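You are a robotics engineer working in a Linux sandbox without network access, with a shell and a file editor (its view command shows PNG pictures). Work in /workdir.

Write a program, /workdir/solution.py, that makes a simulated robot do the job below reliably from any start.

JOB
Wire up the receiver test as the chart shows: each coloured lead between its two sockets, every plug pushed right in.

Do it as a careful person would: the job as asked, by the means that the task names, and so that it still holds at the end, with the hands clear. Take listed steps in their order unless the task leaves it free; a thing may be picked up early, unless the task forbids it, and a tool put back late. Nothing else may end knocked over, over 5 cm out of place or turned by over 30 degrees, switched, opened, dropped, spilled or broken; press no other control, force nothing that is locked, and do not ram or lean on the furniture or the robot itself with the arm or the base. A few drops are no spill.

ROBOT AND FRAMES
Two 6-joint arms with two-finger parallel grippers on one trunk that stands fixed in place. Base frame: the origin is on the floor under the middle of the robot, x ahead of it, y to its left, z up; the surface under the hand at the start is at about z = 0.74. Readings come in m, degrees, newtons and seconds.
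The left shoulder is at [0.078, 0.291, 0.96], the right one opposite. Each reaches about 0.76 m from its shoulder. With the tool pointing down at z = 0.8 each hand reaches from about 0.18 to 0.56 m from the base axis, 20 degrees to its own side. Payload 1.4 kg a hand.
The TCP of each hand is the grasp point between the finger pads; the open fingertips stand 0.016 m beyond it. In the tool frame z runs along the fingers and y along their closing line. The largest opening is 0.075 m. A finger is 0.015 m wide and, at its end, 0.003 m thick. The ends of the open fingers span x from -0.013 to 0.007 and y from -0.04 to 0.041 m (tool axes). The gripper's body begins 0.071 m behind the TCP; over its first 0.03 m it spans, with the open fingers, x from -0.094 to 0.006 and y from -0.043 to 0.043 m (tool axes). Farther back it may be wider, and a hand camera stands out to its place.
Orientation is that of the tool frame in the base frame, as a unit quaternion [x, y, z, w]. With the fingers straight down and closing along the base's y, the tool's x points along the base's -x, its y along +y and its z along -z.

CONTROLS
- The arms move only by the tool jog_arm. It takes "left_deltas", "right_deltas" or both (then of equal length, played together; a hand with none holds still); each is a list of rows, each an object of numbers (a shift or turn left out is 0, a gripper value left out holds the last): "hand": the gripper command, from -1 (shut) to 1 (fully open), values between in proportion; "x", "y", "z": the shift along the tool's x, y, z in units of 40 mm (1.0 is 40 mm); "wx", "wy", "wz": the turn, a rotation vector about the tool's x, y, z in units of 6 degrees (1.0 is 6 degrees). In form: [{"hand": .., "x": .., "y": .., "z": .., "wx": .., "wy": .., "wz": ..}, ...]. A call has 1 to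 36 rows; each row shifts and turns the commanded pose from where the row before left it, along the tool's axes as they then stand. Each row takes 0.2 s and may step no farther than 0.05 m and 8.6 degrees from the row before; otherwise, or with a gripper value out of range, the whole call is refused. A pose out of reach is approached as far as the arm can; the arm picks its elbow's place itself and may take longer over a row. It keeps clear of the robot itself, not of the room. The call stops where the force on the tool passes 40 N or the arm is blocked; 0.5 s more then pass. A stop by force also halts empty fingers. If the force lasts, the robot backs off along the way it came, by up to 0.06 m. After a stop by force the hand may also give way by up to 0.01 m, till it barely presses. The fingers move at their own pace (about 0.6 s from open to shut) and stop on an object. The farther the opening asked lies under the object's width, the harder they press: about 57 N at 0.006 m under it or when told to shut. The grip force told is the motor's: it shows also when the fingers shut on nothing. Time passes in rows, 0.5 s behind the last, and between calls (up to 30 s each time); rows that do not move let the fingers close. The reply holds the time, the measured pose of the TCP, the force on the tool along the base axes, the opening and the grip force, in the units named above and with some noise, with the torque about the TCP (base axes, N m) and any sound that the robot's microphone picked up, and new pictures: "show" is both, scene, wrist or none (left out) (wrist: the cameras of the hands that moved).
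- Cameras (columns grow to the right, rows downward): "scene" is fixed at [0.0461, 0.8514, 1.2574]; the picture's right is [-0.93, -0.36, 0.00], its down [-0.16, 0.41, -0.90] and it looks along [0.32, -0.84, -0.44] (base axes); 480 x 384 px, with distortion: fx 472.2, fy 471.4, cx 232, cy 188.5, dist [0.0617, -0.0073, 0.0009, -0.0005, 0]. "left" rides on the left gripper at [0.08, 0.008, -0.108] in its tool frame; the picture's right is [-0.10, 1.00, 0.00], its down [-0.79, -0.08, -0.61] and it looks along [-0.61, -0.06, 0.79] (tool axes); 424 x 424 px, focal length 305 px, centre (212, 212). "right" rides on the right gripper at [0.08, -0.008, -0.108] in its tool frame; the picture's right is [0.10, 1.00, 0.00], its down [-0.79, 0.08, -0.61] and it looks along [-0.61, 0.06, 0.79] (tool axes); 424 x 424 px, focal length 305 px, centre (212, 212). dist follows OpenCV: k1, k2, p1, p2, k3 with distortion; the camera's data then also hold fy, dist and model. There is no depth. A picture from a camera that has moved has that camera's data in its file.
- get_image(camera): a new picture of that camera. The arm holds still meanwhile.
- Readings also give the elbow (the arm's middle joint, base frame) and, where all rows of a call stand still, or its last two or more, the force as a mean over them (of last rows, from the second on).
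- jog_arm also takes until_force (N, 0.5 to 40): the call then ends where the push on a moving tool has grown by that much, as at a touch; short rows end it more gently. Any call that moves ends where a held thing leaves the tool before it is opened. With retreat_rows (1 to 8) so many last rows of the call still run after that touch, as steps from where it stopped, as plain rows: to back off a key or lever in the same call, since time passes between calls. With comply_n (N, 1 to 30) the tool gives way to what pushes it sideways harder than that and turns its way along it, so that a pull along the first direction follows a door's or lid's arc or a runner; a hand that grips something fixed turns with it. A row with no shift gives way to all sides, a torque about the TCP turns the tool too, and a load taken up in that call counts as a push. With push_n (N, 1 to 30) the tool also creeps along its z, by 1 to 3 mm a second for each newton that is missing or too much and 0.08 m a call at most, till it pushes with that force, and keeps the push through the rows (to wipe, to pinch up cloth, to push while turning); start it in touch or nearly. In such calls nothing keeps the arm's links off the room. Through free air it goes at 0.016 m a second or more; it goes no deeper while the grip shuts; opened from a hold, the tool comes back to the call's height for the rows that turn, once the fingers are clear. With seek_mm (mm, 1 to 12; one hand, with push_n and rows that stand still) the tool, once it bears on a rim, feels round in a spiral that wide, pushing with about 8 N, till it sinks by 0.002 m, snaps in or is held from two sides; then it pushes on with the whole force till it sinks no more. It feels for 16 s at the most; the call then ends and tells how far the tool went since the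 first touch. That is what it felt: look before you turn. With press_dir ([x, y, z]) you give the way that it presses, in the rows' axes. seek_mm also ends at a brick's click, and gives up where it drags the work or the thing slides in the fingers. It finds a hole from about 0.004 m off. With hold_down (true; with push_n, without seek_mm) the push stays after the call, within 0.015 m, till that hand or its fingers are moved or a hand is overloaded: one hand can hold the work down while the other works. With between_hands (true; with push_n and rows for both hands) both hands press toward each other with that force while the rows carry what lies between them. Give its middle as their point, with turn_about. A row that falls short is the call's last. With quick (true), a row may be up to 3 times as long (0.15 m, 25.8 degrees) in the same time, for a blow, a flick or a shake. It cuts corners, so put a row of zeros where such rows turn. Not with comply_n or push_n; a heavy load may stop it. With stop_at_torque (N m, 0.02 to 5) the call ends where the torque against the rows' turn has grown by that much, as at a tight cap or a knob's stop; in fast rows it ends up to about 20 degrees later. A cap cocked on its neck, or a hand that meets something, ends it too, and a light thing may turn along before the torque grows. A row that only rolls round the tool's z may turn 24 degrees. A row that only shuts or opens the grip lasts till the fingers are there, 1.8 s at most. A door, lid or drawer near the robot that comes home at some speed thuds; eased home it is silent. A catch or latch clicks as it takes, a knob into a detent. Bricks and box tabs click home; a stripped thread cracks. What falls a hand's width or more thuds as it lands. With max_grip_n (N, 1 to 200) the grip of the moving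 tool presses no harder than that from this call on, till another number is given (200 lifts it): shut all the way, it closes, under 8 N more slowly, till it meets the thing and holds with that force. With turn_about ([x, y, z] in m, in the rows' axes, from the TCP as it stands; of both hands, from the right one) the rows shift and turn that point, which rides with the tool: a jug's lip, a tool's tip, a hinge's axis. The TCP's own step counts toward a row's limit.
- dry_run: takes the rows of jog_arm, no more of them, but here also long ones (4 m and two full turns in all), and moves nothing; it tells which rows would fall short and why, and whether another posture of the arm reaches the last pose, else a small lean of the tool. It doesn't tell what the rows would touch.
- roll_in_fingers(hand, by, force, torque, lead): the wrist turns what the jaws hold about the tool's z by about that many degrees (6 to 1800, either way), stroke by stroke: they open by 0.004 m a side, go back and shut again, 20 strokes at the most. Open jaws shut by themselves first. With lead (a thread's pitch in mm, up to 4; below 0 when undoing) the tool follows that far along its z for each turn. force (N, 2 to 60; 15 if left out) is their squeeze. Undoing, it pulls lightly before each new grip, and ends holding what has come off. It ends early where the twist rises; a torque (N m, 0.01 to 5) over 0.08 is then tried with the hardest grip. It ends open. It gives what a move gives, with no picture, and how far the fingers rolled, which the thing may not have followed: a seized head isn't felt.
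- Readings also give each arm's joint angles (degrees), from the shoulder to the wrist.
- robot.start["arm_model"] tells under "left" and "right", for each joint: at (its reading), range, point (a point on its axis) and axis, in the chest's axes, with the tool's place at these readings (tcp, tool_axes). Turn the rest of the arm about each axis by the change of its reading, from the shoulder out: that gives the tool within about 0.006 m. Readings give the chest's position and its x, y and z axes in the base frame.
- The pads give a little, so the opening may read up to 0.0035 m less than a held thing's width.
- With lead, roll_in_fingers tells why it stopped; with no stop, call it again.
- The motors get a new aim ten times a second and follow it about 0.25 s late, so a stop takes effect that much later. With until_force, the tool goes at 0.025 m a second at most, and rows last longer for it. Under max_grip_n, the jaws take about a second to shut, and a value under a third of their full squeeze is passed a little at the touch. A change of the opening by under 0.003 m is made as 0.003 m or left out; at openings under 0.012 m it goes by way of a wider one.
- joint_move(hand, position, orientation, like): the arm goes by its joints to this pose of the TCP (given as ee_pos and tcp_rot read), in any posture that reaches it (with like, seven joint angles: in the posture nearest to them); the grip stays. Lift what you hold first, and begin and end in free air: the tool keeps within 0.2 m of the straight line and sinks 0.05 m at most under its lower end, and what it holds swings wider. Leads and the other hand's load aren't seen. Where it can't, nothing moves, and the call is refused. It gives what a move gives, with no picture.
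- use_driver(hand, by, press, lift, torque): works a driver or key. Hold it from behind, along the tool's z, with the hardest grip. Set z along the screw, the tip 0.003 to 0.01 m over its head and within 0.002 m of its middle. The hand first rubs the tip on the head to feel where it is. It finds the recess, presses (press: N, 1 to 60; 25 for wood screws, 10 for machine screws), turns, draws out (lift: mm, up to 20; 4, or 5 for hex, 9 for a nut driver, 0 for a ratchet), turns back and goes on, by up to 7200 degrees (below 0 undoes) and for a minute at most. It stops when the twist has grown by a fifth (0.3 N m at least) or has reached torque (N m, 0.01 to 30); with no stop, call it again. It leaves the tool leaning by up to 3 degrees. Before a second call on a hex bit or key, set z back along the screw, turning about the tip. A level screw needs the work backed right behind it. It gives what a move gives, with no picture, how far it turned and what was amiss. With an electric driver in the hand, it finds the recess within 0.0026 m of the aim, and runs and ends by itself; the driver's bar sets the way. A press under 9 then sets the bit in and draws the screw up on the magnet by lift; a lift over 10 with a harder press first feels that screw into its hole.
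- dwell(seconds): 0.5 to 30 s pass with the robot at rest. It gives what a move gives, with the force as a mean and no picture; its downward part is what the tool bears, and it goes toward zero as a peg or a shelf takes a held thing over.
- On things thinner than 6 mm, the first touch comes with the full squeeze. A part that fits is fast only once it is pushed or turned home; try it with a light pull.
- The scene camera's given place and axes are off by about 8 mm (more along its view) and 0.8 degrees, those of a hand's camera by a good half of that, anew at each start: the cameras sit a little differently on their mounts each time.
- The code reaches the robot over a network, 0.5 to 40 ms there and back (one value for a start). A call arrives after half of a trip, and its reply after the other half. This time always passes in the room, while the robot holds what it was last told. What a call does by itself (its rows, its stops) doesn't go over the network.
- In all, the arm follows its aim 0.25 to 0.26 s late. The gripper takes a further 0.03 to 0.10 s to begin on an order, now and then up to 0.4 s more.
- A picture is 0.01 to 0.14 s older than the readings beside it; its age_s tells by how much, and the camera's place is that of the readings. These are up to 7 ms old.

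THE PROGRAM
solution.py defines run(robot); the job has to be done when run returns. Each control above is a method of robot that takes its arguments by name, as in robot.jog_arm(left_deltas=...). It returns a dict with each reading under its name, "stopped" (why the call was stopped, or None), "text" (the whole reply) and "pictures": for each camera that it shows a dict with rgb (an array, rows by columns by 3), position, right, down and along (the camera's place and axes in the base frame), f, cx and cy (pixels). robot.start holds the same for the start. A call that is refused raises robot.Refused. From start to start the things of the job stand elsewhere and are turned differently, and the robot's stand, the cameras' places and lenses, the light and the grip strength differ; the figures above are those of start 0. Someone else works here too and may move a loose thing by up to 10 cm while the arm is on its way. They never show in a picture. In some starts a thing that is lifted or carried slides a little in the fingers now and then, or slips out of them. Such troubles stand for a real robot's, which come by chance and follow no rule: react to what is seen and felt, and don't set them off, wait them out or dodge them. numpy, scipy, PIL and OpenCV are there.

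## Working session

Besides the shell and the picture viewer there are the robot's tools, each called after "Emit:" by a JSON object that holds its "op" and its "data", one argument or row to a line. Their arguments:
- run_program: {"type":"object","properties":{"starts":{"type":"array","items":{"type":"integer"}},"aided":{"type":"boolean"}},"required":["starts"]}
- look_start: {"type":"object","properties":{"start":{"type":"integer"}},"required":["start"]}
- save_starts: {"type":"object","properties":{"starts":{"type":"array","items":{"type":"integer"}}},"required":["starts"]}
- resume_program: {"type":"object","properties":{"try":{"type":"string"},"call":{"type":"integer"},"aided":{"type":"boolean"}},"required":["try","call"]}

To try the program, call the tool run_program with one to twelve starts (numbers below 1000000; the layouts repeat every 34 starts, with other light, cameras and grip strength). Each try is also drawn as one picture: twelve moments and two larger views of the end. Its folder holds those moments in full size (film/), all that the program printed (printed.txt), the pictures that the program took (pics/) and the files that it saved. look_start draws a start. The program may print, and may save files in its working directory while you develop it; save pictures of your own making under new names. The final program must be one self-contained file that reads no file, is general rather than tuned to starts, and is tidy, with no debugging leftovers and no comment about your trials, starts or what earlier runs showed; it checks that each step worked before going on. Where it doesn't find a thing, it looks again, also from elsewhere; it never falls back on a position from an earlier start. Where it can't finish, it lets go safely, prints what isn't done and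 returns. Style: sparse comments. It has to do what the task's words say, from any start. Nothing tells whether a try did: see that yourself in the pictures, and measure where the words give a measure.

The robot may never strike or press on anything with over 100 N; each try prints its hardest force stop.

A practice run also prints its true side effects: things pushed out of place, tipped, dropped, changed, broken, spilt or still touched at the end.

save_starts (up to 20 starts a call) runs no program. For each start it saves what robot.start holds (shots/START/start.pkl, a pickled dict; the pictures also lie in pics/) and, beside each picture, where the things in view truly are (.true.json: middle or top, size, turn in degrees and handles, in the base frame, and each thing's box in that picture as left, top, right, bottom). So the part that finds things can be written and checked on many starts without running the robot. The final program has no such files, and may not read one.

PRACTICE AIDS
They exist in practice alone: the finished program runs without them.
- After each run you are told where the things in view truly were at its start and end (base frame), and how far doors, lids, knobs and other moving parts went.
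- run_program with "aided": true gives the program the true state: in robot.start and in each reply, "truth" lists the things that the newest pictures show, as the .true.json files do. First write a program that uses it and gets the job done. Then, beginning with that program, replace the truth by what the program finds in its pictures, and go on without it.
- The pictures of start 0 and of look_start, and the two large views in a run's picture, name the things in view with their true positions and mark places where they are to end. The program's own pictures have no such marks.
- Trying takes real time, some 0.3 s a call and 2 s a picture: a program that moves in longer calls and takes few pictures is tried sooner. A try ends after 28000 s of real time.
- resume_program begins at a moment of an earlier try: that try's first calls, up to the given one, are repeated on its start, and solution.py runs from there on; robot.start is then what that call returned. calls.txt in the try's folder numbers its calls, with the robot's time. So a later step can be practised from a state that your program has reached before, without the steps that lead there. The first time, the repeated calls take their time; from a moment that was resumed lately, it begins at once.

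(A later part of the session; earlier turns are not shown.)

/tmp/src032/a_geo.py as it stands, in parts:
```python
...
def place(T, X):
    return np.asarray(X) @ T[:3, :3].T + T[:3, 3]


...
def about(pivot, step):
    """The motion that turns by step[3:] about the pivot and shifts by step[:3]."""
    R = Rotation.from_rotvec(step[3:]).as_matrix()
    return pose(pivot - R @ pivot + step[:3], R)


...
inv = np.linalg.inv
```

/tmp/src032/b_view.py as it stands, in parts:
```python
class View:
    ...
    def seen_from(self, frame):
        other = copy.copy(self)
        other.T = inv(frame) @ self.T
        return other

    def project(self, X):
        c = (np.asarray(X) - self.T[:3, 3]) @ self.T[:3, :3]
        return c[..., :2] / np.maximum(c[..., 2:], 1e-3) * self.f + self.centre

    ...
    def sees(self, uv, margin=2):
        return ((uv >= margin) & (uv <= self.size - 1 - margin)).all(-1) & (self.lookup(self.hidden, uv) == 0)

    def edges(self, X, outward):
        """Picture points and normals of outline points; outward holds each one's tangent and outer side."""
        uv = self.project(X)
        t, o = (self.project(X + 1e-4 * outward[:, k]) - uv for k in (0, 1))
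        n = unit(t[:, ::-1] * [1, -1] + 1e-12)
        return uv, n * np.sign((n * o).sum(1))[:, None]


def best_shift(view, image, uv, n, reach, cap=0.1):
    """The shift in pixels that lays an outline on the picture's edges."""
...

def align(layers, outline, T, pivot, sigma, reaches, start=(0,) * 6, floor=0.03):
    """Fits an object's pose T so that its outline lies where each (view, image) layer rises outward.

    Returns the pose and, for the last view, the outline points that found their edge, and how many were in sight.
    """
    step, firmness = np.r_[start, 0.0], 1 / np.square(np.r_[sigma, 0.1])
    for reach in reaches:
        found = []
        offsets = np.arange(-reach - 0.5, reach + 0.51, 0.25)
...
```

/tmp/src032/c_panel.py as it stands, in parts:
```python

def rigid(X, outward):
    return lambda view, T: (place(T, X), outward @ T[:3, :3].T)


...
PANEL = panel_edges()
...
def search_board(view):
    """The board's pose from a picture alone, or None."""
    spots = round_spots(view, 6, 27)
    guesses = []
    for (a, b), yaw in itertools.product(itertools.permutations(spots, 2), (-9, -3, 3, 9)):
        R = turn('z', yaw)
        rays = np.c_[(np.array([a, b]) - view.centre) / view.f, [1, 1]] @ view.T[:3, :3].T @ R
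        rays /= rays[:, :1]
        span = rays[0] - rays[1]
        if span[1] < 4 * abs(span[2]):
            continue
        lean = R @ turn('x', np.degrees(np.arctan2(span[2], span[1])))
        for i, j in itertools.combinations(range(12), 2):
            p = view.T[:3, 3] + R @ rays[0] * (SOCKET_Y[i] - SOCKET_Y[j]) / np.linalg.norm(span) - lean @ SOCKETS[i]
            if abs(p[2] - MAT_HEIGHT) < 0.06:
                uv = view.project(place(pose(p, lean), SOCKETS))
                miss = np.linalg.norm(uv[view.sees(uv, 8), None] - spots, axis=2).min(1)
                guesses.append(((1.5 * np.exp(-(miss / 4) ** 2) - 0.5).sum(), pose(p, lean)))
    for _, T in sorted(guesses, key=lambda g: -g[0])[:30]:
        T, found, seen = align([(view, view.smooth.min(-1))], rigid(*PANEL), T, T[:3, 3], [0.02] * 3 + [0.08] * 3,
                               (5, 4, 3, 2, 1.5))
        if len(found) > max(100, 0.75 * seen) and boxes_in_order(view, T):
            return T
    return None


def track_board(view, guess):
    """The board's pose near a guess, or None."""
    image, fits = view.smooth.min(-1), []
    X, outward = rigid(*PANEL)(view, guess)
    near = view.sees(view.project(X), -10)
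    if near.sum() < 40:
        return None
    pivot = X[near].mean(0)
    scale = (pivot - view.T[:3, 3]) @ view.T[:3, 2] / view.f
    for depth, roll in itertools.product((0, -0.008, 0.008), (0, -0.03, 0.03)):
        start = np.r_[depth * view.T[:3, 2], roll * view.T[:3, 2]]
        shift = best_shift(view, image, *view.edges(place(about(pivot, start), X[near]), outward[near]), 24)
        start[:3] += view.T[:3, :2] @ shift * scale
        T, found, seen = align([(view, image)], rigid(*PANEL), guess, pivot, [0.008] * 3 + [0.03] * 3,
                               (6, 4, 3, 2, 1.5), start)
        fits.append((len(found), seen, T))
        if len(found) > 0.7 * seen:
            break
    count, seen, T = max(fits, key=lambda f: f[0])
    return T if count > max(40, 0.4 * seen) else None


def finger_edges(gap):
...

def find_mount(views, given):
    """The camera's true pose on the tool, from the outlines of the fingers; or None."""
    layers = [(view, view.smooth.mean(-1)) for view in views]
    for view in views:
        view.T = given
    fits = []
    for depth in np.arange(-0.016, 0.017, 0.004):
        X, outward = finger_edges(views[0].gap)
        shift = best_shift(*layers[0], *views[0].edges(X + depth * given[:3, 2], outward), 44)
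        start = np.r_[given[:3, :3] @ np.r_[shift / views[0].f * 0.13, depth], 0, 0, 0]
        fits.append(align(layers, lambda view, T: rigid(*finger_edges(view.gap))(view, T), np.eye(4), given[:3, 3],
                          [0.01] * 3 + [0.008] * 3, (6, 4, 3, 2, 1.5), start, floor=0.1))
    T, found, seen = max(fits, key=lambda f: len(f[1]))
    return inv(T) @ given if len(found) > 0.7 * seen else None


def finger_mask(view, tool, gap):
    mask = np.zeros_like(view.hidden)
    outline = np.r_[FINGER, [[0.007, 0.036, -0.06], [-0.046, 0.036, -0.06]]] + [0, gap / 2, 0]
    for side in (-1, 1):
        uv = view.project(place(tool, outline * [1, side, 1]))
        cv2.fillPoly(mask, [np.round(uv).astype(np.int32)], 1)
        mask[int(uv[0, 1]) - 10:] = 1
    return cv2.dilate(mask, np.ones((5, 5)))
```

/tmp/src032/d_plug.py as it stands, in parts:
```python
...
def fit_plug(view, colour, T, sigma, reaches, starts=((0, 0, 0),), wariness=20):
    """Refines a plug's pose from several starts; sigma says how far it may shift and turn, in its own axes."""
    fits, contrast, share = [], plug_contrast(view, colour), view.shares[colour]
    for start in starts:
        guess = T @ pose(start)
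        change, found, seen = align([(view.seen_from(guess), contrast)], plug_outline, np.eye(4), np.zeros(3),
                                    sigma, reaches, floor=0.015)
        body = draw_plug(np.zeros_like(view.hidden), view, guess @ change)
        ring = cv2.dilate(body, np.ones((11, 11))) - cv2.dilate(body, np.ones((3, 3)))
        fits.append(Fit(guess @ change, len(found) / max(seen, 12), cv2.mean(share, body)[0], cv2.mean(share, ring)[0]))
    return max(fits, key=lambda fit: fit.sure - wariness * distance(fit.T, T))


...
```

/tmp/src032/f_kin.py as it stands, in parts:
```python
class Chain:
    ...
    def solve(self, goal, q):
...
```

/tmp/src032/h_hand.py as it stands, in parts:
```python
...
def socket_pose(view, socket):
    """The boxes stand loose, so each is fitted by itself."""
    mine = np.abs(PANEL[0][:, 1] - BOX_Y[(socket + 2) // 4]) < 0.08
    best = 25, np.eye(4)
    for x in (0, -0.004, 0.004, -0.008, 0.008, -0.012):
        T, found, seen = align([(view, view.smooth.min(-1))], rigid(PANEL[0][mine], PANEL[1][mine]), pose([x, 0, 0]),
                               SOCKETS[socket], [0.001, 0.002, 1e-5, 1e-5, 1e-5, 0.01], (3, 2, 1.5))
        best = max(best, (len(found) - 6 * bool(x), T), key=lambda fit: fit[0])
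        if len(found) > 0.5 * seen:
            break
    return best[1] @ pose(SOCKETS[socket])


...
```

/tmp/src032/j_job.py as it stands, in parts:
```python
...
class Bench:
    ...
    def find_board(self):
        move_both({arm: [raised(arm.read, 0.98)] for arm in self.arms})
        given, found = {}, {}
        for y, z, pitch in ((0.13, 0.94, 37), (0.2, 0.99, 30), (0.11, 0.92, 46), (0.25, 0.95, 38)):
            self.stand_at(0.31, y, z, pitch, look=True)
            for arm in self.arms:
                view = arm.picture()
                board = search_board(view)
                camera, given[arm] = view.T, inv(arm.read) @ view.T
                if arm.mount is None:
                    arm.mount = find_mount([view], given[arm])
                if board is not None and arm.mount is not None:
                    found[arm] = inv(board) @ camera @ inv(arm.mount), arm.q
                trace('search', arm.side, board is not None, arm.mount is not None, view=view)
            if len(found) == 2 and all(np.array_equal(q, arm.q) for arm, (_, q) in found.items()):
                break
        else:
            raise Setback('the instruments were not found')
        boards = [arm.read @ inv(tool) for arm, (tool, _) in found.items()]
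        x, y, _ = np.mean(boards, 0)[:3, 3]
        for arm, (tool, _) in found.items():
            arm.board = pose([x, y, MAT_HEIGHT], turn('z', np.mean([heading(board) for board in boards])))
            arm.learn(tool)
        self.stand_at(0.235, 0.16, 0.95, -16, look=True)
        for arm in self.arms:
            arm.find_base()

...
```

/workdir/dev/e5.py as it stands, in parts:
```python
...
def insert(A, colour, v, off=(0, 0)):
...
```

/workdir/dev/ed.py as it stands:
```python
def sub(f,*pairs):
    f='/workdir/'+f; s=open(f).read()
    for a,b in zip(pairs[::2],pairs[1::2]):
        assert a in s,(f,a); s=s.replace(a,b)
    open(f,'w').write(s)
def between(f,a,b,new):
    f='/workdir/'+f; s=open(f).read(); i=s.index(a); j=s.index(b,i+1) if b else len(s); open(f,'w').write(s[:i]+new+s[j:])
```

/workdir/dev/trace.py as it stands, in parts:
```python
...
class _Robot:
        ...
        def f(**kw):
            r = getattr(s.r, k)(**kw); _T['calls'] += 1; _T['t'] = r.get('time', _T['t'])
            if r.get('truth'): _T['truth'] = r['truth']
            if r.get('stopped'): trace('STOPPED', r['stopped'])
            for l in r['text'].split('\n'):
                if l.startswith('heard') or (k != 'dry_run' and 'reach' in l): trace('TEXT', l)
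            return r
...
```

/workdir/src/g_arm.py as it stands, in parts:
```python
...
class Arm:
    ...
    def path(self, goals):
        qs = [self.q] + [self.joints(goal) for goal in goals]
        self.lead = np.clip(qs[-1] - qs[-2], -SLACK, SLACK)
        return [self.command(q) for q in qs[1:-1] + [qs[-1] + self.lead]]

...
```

```bash
cd /workdir && python3 - <<'E'
import sys; sys.path.insert(0,'dev')
from ed import *
sub('src/j_job.py',"given, found = {}, {}","found = {}",
"""                board = search_board(view)
                camera, given[arm] = view.T, inv(arm.read) @ view.T
""","""                board, camera = search_board(view), view.T
""",
"find_mount([view], given[arm])","find_mount(view, inv(arm.read) @ camera)")
between('src/c_panel.py','def find_mount(','def finger_mask(','''def find_mount(view, given):
    """The camera's true pose on the tool, from the outlines of the fingers; or None."""
    view.T, image, (X, outward) = given, view.smooth.mean(-1), finger_edges(view.gap)
    fits = []
    for depth in np.arange(-0.016, 0.017, 0.004):
        shift = best_shift(view, image, *view.edges(X + depth * given[:3, 2], outward), 44)
        start = np.r_[given[:3, :3] @ np.r_[shift / view.f * 0.13, depth], 0, 0, 0]
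        fits.append(align([(view, image)], rigid(X, outward), np.eye(4), given[:3, 3], [0.01] * 3 + [0.008] * 3,
                          (6, 4, 3, 2, 1.5), start, floor=0.1))
    T, found, seen = max(fits, key=lambda f: len(f[1]))
    return inv(T) @ given if len(found) > 0.7 * seen else None


''')
# align only ever gets one picture
between('src/b_view.py','def align(','def rigid(','''def align(view, image, outline, T, pivot, sigma, reaches, start=(0,) * 6, floor=0.03):
    """Fits an object's pose T so that its outline lies where the image rises outward.

    Returns the pose, how many outline points found their edge, and how many were in sight.
    """
    step, firmness = np.r_[start, 0.0], 1 / np.square(np.r_[sigma, 0.1])
    for reach in reaches:
        offsets = np.arange(-reach - 0.5, reach + 0.51, 0.25)
        moved = about(pivot, step[:6]) @ T
        X, outward = outline(view, moved)
        uv, n = view.edges(X, outward)
        seen = view.sees(uv, reach + 1)
        X, uv, n = X[seen], uv[seen], n[seen]
        at = uv[:, None] + n[:, None] * offsets[:, None]
        profile = map_coordinates(image, [at[..., 1], at[..., 0]], order=3, mode='nearest', prefilter=False)
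        rise = 4 * np.gradient(profile, axis=1) / profile.mean(1, keepdims=True)
        peak = (rise * (1 - 0.3 * (reach > 2) * (offsets / reach) ** 2)).argmax(1)
        good = (peak > 0) & (peak < len(offsets) - 1) & (rise.max(1) > floor)
        local, target, n = place(inv(moved), X[good]), (uv + n * offsets[peak][:, None])[good], n[good]
        for _ in range(3):
            X = place(about(pivot, step[:6]) @ T, local)
            c = (X - view.T[:3, 3]) @ view.T[:3, :3]
            g = np.c_[n, -(n * c[:, :2]).sum(1) / c[:, 2]] * (view.f / c[:, 2:]) @ view.T[:3, :3].T
            J = np.c_[g, np.cross(X - pivot - step[:3], g), np.ones(len(X))]
            miss = ((target - view.project(X)) * n).sum(1) - step[6]
            weight = 1 / (1 + (3.5 * miss / reach) ** 2) ** 2
            H, b = np.diag(firmness) + J.T @ (J * weight[:, None]), J.T @ (weight * miss) - step * firmness
            step = step + np.linalg.solve(H, b)
    return about(pivot, step[:6]) @ T, int((np.abs(miss) < 0.7).sum()), int(seen.sum())


''')
sub('src/c_panel.py',
"align([(view, image)], rigid(X, outward)","align(view, image, rigid(X, outward)",
"max(fits, key=lambda f: len(f[1]))","max(fits, key=lambda fit: fit[1])","if len(found) > 0.7 * seen else","if found > 0.7 * seen else",
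"align([(view, view.smooth.min(-1))], rigid(*PANEL)","align(view, view.smooth.min(-1), rigid(*PANEL)",
"if len(found) > max(100","if found > max(100",
"""        T, found, seen = align([(view, image)], rigid(*PANEL), guess, pivot, [0.008] * 3 + [0.03] * 3,
                               (6, 4, 3, 2, 1.5), start)
        fits.append((len(found), seen, T))
        if len(found) > 0.7 * seen:
            break
    count, seen, T = max(fits, key=lambda f: f[0])
    return T if count > max(40, 0.4 * seen) else None
""","""        T, found, seen = align(view, image, rigid(*PANEL), guess, pivot, [0.008] * 3 + [0.03] * 3,
                               (6, 4, 3, 2, 1.5), start)
        fits.append((T, found, seen))
        if found > 0.7 * seen:
            break
    T, found, seen = max(fits, key=lambda fit: fit[1])
    return T if found > max(40, 0.4 * seen) else None
""")
sub('src/d_plug.py',"align([(view.seen_from(guess), contrast)], plug_outline","align(view.seen_from(guess), contrast, plug_outline","len(found) / max","found / max")
sub('src/h_hand.py',"align([(view, view.smooth.min(-1))], rigid","align(view, view.smooth.min(-1), rigid","(len(found) - 6","(found - 6","if len(found) > 0.5","if found > 0.5")
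E
grep -n "len(found)\|align(" src/*.py; python3 build.py final; python3 dev/lint.py; cat dev/lib.py | head -30
cat > /tmp/cmp.py <<'E'
import glob,pickle,numpy as np,cv2
def load(d):
    g={}; exec(''.join(open(f).read() for f in sorted(glob.glob(d+'/[a-y]_*.py'))),g); g['trace']=lambda *a,**k:None; return g
A,B=load('/tmp/src032'),load('/workdir/src')
def view(g,p):
    d=pickle.load(open(p,'rb')); T=d['T']
    v=g['View'](dict(rgb=cv2.imdecode(d['rgb'],1),f=d['f'],cx=212,cy=212,position=T[:3,3],right=T[:3,0],down=T[:3,1],along=T[:3,2])); v.gap=d['gap']; return v,d
for run in ('032_start208','032_start195'):
  for n in (1,2,9,13,14,60,61):
    p='/workdir/runs/%s/views/%03d.pkl'%(run,n); out=[]
    for g in (A,B):
        v,d=view(g,p)
        if n<3:
            m=g['find_mount']([v] if g is A else v,d['T']); out.append(m)
        else:
            v.hidden=g['finger_mask'](v,d['tool'],d['gap']) if d['tool'] is not None else v.hidden
            v.shares=g['colour_shares'](v); b=g['track_board'](v,np.eye(4))
            out.append(np.array([b if b is not None else np.eye(4),g['socket_pose'](v,3)]+[T for s,T in g['lying_plugs'](v,'red')]))
    print(run,n,None if out[0] is None else (out[0].shape,np.abs(out[0]-out[1]).max()))
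E
python3 /tmp/cmp.py
```

```text
src/b_view.py:56:def align(layers, outline, T, pivot, sigma, reaches, start=(0,) * 6, floor=0.03):
src/c_panel.py:70:        T, found, seen = align([(view, view.smooth.min(-1))], rigid(*PANEL), T, T[:3, 3], [0.02] * 3 + [0.08] * 3,
src/c_panel.py:72:        if len(found) > max(100, 0.75 * seen) and boxes_in_order(view, T):
src/c_panel.py:90:        T, found, seen = align([(view, image)], rigid(*PANEL), guess, pivot, [0.008] * 3 + [0.03] * 3,
src/c_panel.py:92:        fits.append((len(found), seen, T))
src/c_panel.py:93:        if len(found) > 0.7 * seen:
src/c_panel.py:116:        fits.append(align([(view, image)], rigid(X, outward), np.eye(4), given[:3, 3], [0.01] * 3 + [0.008] * 3,
src/c_panel.py:119:    return inv(T) @ given if len(found) > 0.7 * seen else None
src/d_plug.py:70:        change, found, seen = align([(view.seen_from(guess), contrast)], plug_outline, np.eye(4), np.zeros(3),
src/d_plug.py:74:        fits.append(Fit(guess @ change, len(found) / max(seen, 12), cv2.mean(share, body)[0], cv2.mean(share, ring)[0]))
src/h_hand.py:114:        T, found, seen = align([(view, view.smooth.min(-1))], rigid(PANEL[0][mine], PANEL[1][mine]), pose([x, 0, 0]),
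src/h_hand.py:116:        best = max(best, (len(found) - 6 * bool(x), T), key=lambda fit: fit[0])
src/h_hand.py:117:        if len(found) > 0.5 * seen:
src/j_job.py:35:            if len(found) == 2 and all(np.array_equal(q, arm.q) for arm, (_, q) in found.items()):
1252 lines
import json, pickle, glob, sys, os
sys.path.insert(0,'/workdir')
from mont import mont
for f in sorted(glob.glob('/workdir/src/[a-y]_*.py')): exec(compile(open(f).read(), f, 'exec'))
np.set_printoptions(precision=4, suppress=True, linewidth=170)
def load(f):
    f=f.replace('.png','')
    d=json.load(open(f+'.json')); d['rgb']=cv2.imread(f+'.png')[:,:,::-1].copy(); return d
def draw(view, pts=(), scale=2, gamma=1.0):
    im=cv2.resize((255*(view.rgb[:,:,::-1]/255.)**gamma).astype(np.uint8),None,fx=scale,fy=scale,interpolation=cv2.INTER_CUBIC)
    for uv,col in pts:
        for u,v in np.reshape(uv,(-1,2)):
            if abs(u)<2000 and abs(v)<2000: cv2.circle(im,(int((u+.5)*scale*16-8),int((v+.5)*scale*16-8)),12,col,-1,cv2.LINE_AA,4)
    return im
032_start208 1 ((4, 4), np.float64(0.0))
032_start208 2 ((4, 4), np.float64(0.0))
032_start208 9 ((7, 4, 4), np.float64(0.0))
032_start208 13 ((2, 4, 4), np.float64(0.0))
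032_start208 14 ((8, 4, 4), np.float64(0.0))
032_start208 60 ((2, 4, 4), np.float64(0.0))
032_start208 61 ((2, 4, 4), np.float64(0.0))
032_start195 1 ((4, 4), np.float64(0.0))
032_start195 2 ((4, 4), np.float64(0.0))
032_start195 9 ((8, 4, 4), np.float64(0.0))
032_start195 13 ((2, 4, 4), np.float64(0.0))
032_start195 14 ((2, 4, 4), np.float64(0.0))
032_start195 60 ((2, 4, 4), np.float64(0.0))
032_start195 61 ((2, 4, 4), np.float64(0.0))Traceback (most recent call last):
  File "<stdin>", line 24, in <module>
  File "/workdir/dev/ed.py", line 7, in between
    f='/workdir/'+f; s=open(f).read(); i=s.index(a); j=s.index(b,i+1) if b else len(s); open(f,'w').write(s[:i]+new+s[j:])
                                                       ~~~~~~~^^^^^^^
ValueError: substring not found
```

```bash
cd /workdir && tail -3 src/b_view.py && head -5 src/c_panel.py && python3 - <<'E'
import sys; sys.path.insert(0,'dev')
from ed import *
between('src/b_view.py','def align(',None,'''def align(view, image, outline, T, pivot, sigma, reaches, start=(0,) * 6, floor=0.03):
    """Fits an object's pose T so that its outline lies where the image rises outward.

    Returns the pose, how many outline points found their edge, and how many were in sight.
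    """
    step, firmness = np.r_[start, 0.0], 1 / np.square(np.r_[sigma, 0.1])
    for reach in reaches:
        offsets = np.arange(-reach - 0.5, reach + 0.51, 0.25)
        moved = about(pivot, step[:6]) @ T
        X, outward = outline(view, moved)
        uv, n = view.edges(X, outward)
        seen = view.sees(uv, reach + 1)
        X, uv, n = X[seen], uv[seen], n[seen]
        at = uv[:, None] + n[:, None] * offsets[:, None]
        profile = map_coordinates(image, [at[..., 1], at[..., 0]], order=3, mode='nearest', prefilter=False)
        rise = 4 * np.gradient(profile, axis=1) / profile.mean(1, keepdims=True)
        peak = (rise * (1 - 0.3 * (reach > 2) * (offsets / reach) ** 2)).argmax(1)
        good = (peak > 0) & (peak < len(offsets) - 1) & (rise.max(1) > floor)
        local, target, n = place(inv(moved), X[good]), (uv + n * offsets[peak][:, None])[good], n[good]
        for _ in range(3):
            X = place(about(pivot, step[:6]) @ T, local)
            c = (X - view.T[:3, 3]) @ view.T[:3, :3]
            g = np.c_[n, -(n * c[:, :2]).sum(1) / c[:, 2]] * (view.f / c[:, 2:]) @ view.T[:3, :3].T
            J = np.c_[g, np.cross(X - pivot - step[:3], g), np.ones(len(X))]
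            miss = ((target - view.project(X)) * n).sum(1) - step[6]
            weight = 1 / (1 + (3.5 * miss / reach) ** 2) ** 2
            H, b = np.diag(firmness) + J.T @ (J * weight[:, None]), J.T @ (weight * miss) - step * firmness
            step = step + np.linalg.solve(H, b)
    return about(pivot, step[:6]) @ T, int((np.abs(miss) < 0.7).sum()), int(seen.sum())
''')
sub('src/c_panel.py',
"align([(view, image)], rigid(X, outward)","align(view, image, rigid(X, outward)",
"max(fits, key=lambda f: len(f[1]))","max(fits, key=lambda fit: fit[1])","if len(found) > 0.7 * seen else","if found > 0.7 * seen else",
"align([(view, view.smooth.min(-1))], rigid(*PANEL)","align(view, view.smooth.min(-1), rigid(*PANEL)",
"if len(found) > max(100","if found > max(100",
"""        T, found, seen = align([(view, image)], rigid(*PANEL), guess, pivot, [0.008] * 3 + [0.03] * 3,
                               (6, 4, 3, 2, 1.5), start)
        fits.append((len(found), seen, T))
        if len(found) > 0.7 * seen:
            break
    count, seen, T = max(fits, key=lambda f: f[0])
    return T if count > max(40, 0.4 * seen) else None
""","""        T, found, seen = align(view, image, rigid(*PANEL), guess, pivot, [0.008] * 3 + [0.03] * 3,
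                               (6, 4, 3, 2, 1.5), start)
        fits.append((T, found, seen))
        if found > 0.7 * seen:
            break
    T, found, seen = max(fits, key=lambda fit: fit[1])
    return T if found > max(40, 0.4 * seen) else None
""")
sub('src/d_plug.py',"align([(view.seen_from(guess), contrast)], plug_outline","align(view.seen_from(guess), contrast, plug_outline","len(found) / max","found / max")
sub('src/h_hand.py',"align([(view, view.smooth.min(-1))], rigid","align(view, view.smooth.min(-1), rigid","(len(found) - 6","(found - 6","if len(found) > 0.5","if found > 0.5")
E
grep -n "len(found)" src/*.py; python3 build.py final; python3 dev/lint.py; python3 /tmp/cmp.py
```

```text
                H, b = H + J.T @ (J * weight[:, None]), b + J.T @ (weight * miss)
            step = step + np.linalg.solve(H, b)
    return about(pivot, step[:6]) @ T, local[np.abs(miss) < 0.7], int(seen.sum())


def rigid(X, outward):
    return lambda view, T: (place(T, X), outward @ T[:3, :3].T)

src/j_job.py:35:            if len(found) == 2 and all(np.array_equal(q, arm.q) for arm, (_, q) in found.items()):
1248 lines
032_start208 1 ((4, 4), np.float64(0.0))
032_start208 2 ((4, 4), np.float64(0.0))
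032_start208 9 ((7, 4, 4), np.float64(0.0))
032_start208 13 ((2, 4, 4), np.float64(0.0))
032_start208 14 ((8, 4, 4), np.float64(0.0))
032_start208 60 ((2, 4, 4), np.float64(0.0))
032_start208 61 ((2, 4, 4), np.float64(0.0))
032_start195 1 ((4, 4), np.float64(0.0))
032_start195 2 ((4, 4), np.float64(0.0))
032_start195 9 ((8, 4, 4), np.float64(0.0))
032_start195 13 ((2, 4, 4), np.float64(0.0))
032_start195 14 ((2, 4, 4), np.float64(0.0))
032_start195 60 ((2, 4, 4), np.float64(0.0))
032_start195 61 ((2, 4, 4), np.float64(0.0))
```

```bash
cd /workdir && rm -rf /tmp/src033 && cp -r src /tmp/src033 && cp solution.py /tmp/final033.py && grep -c trace solution.py
```

```text
0
```

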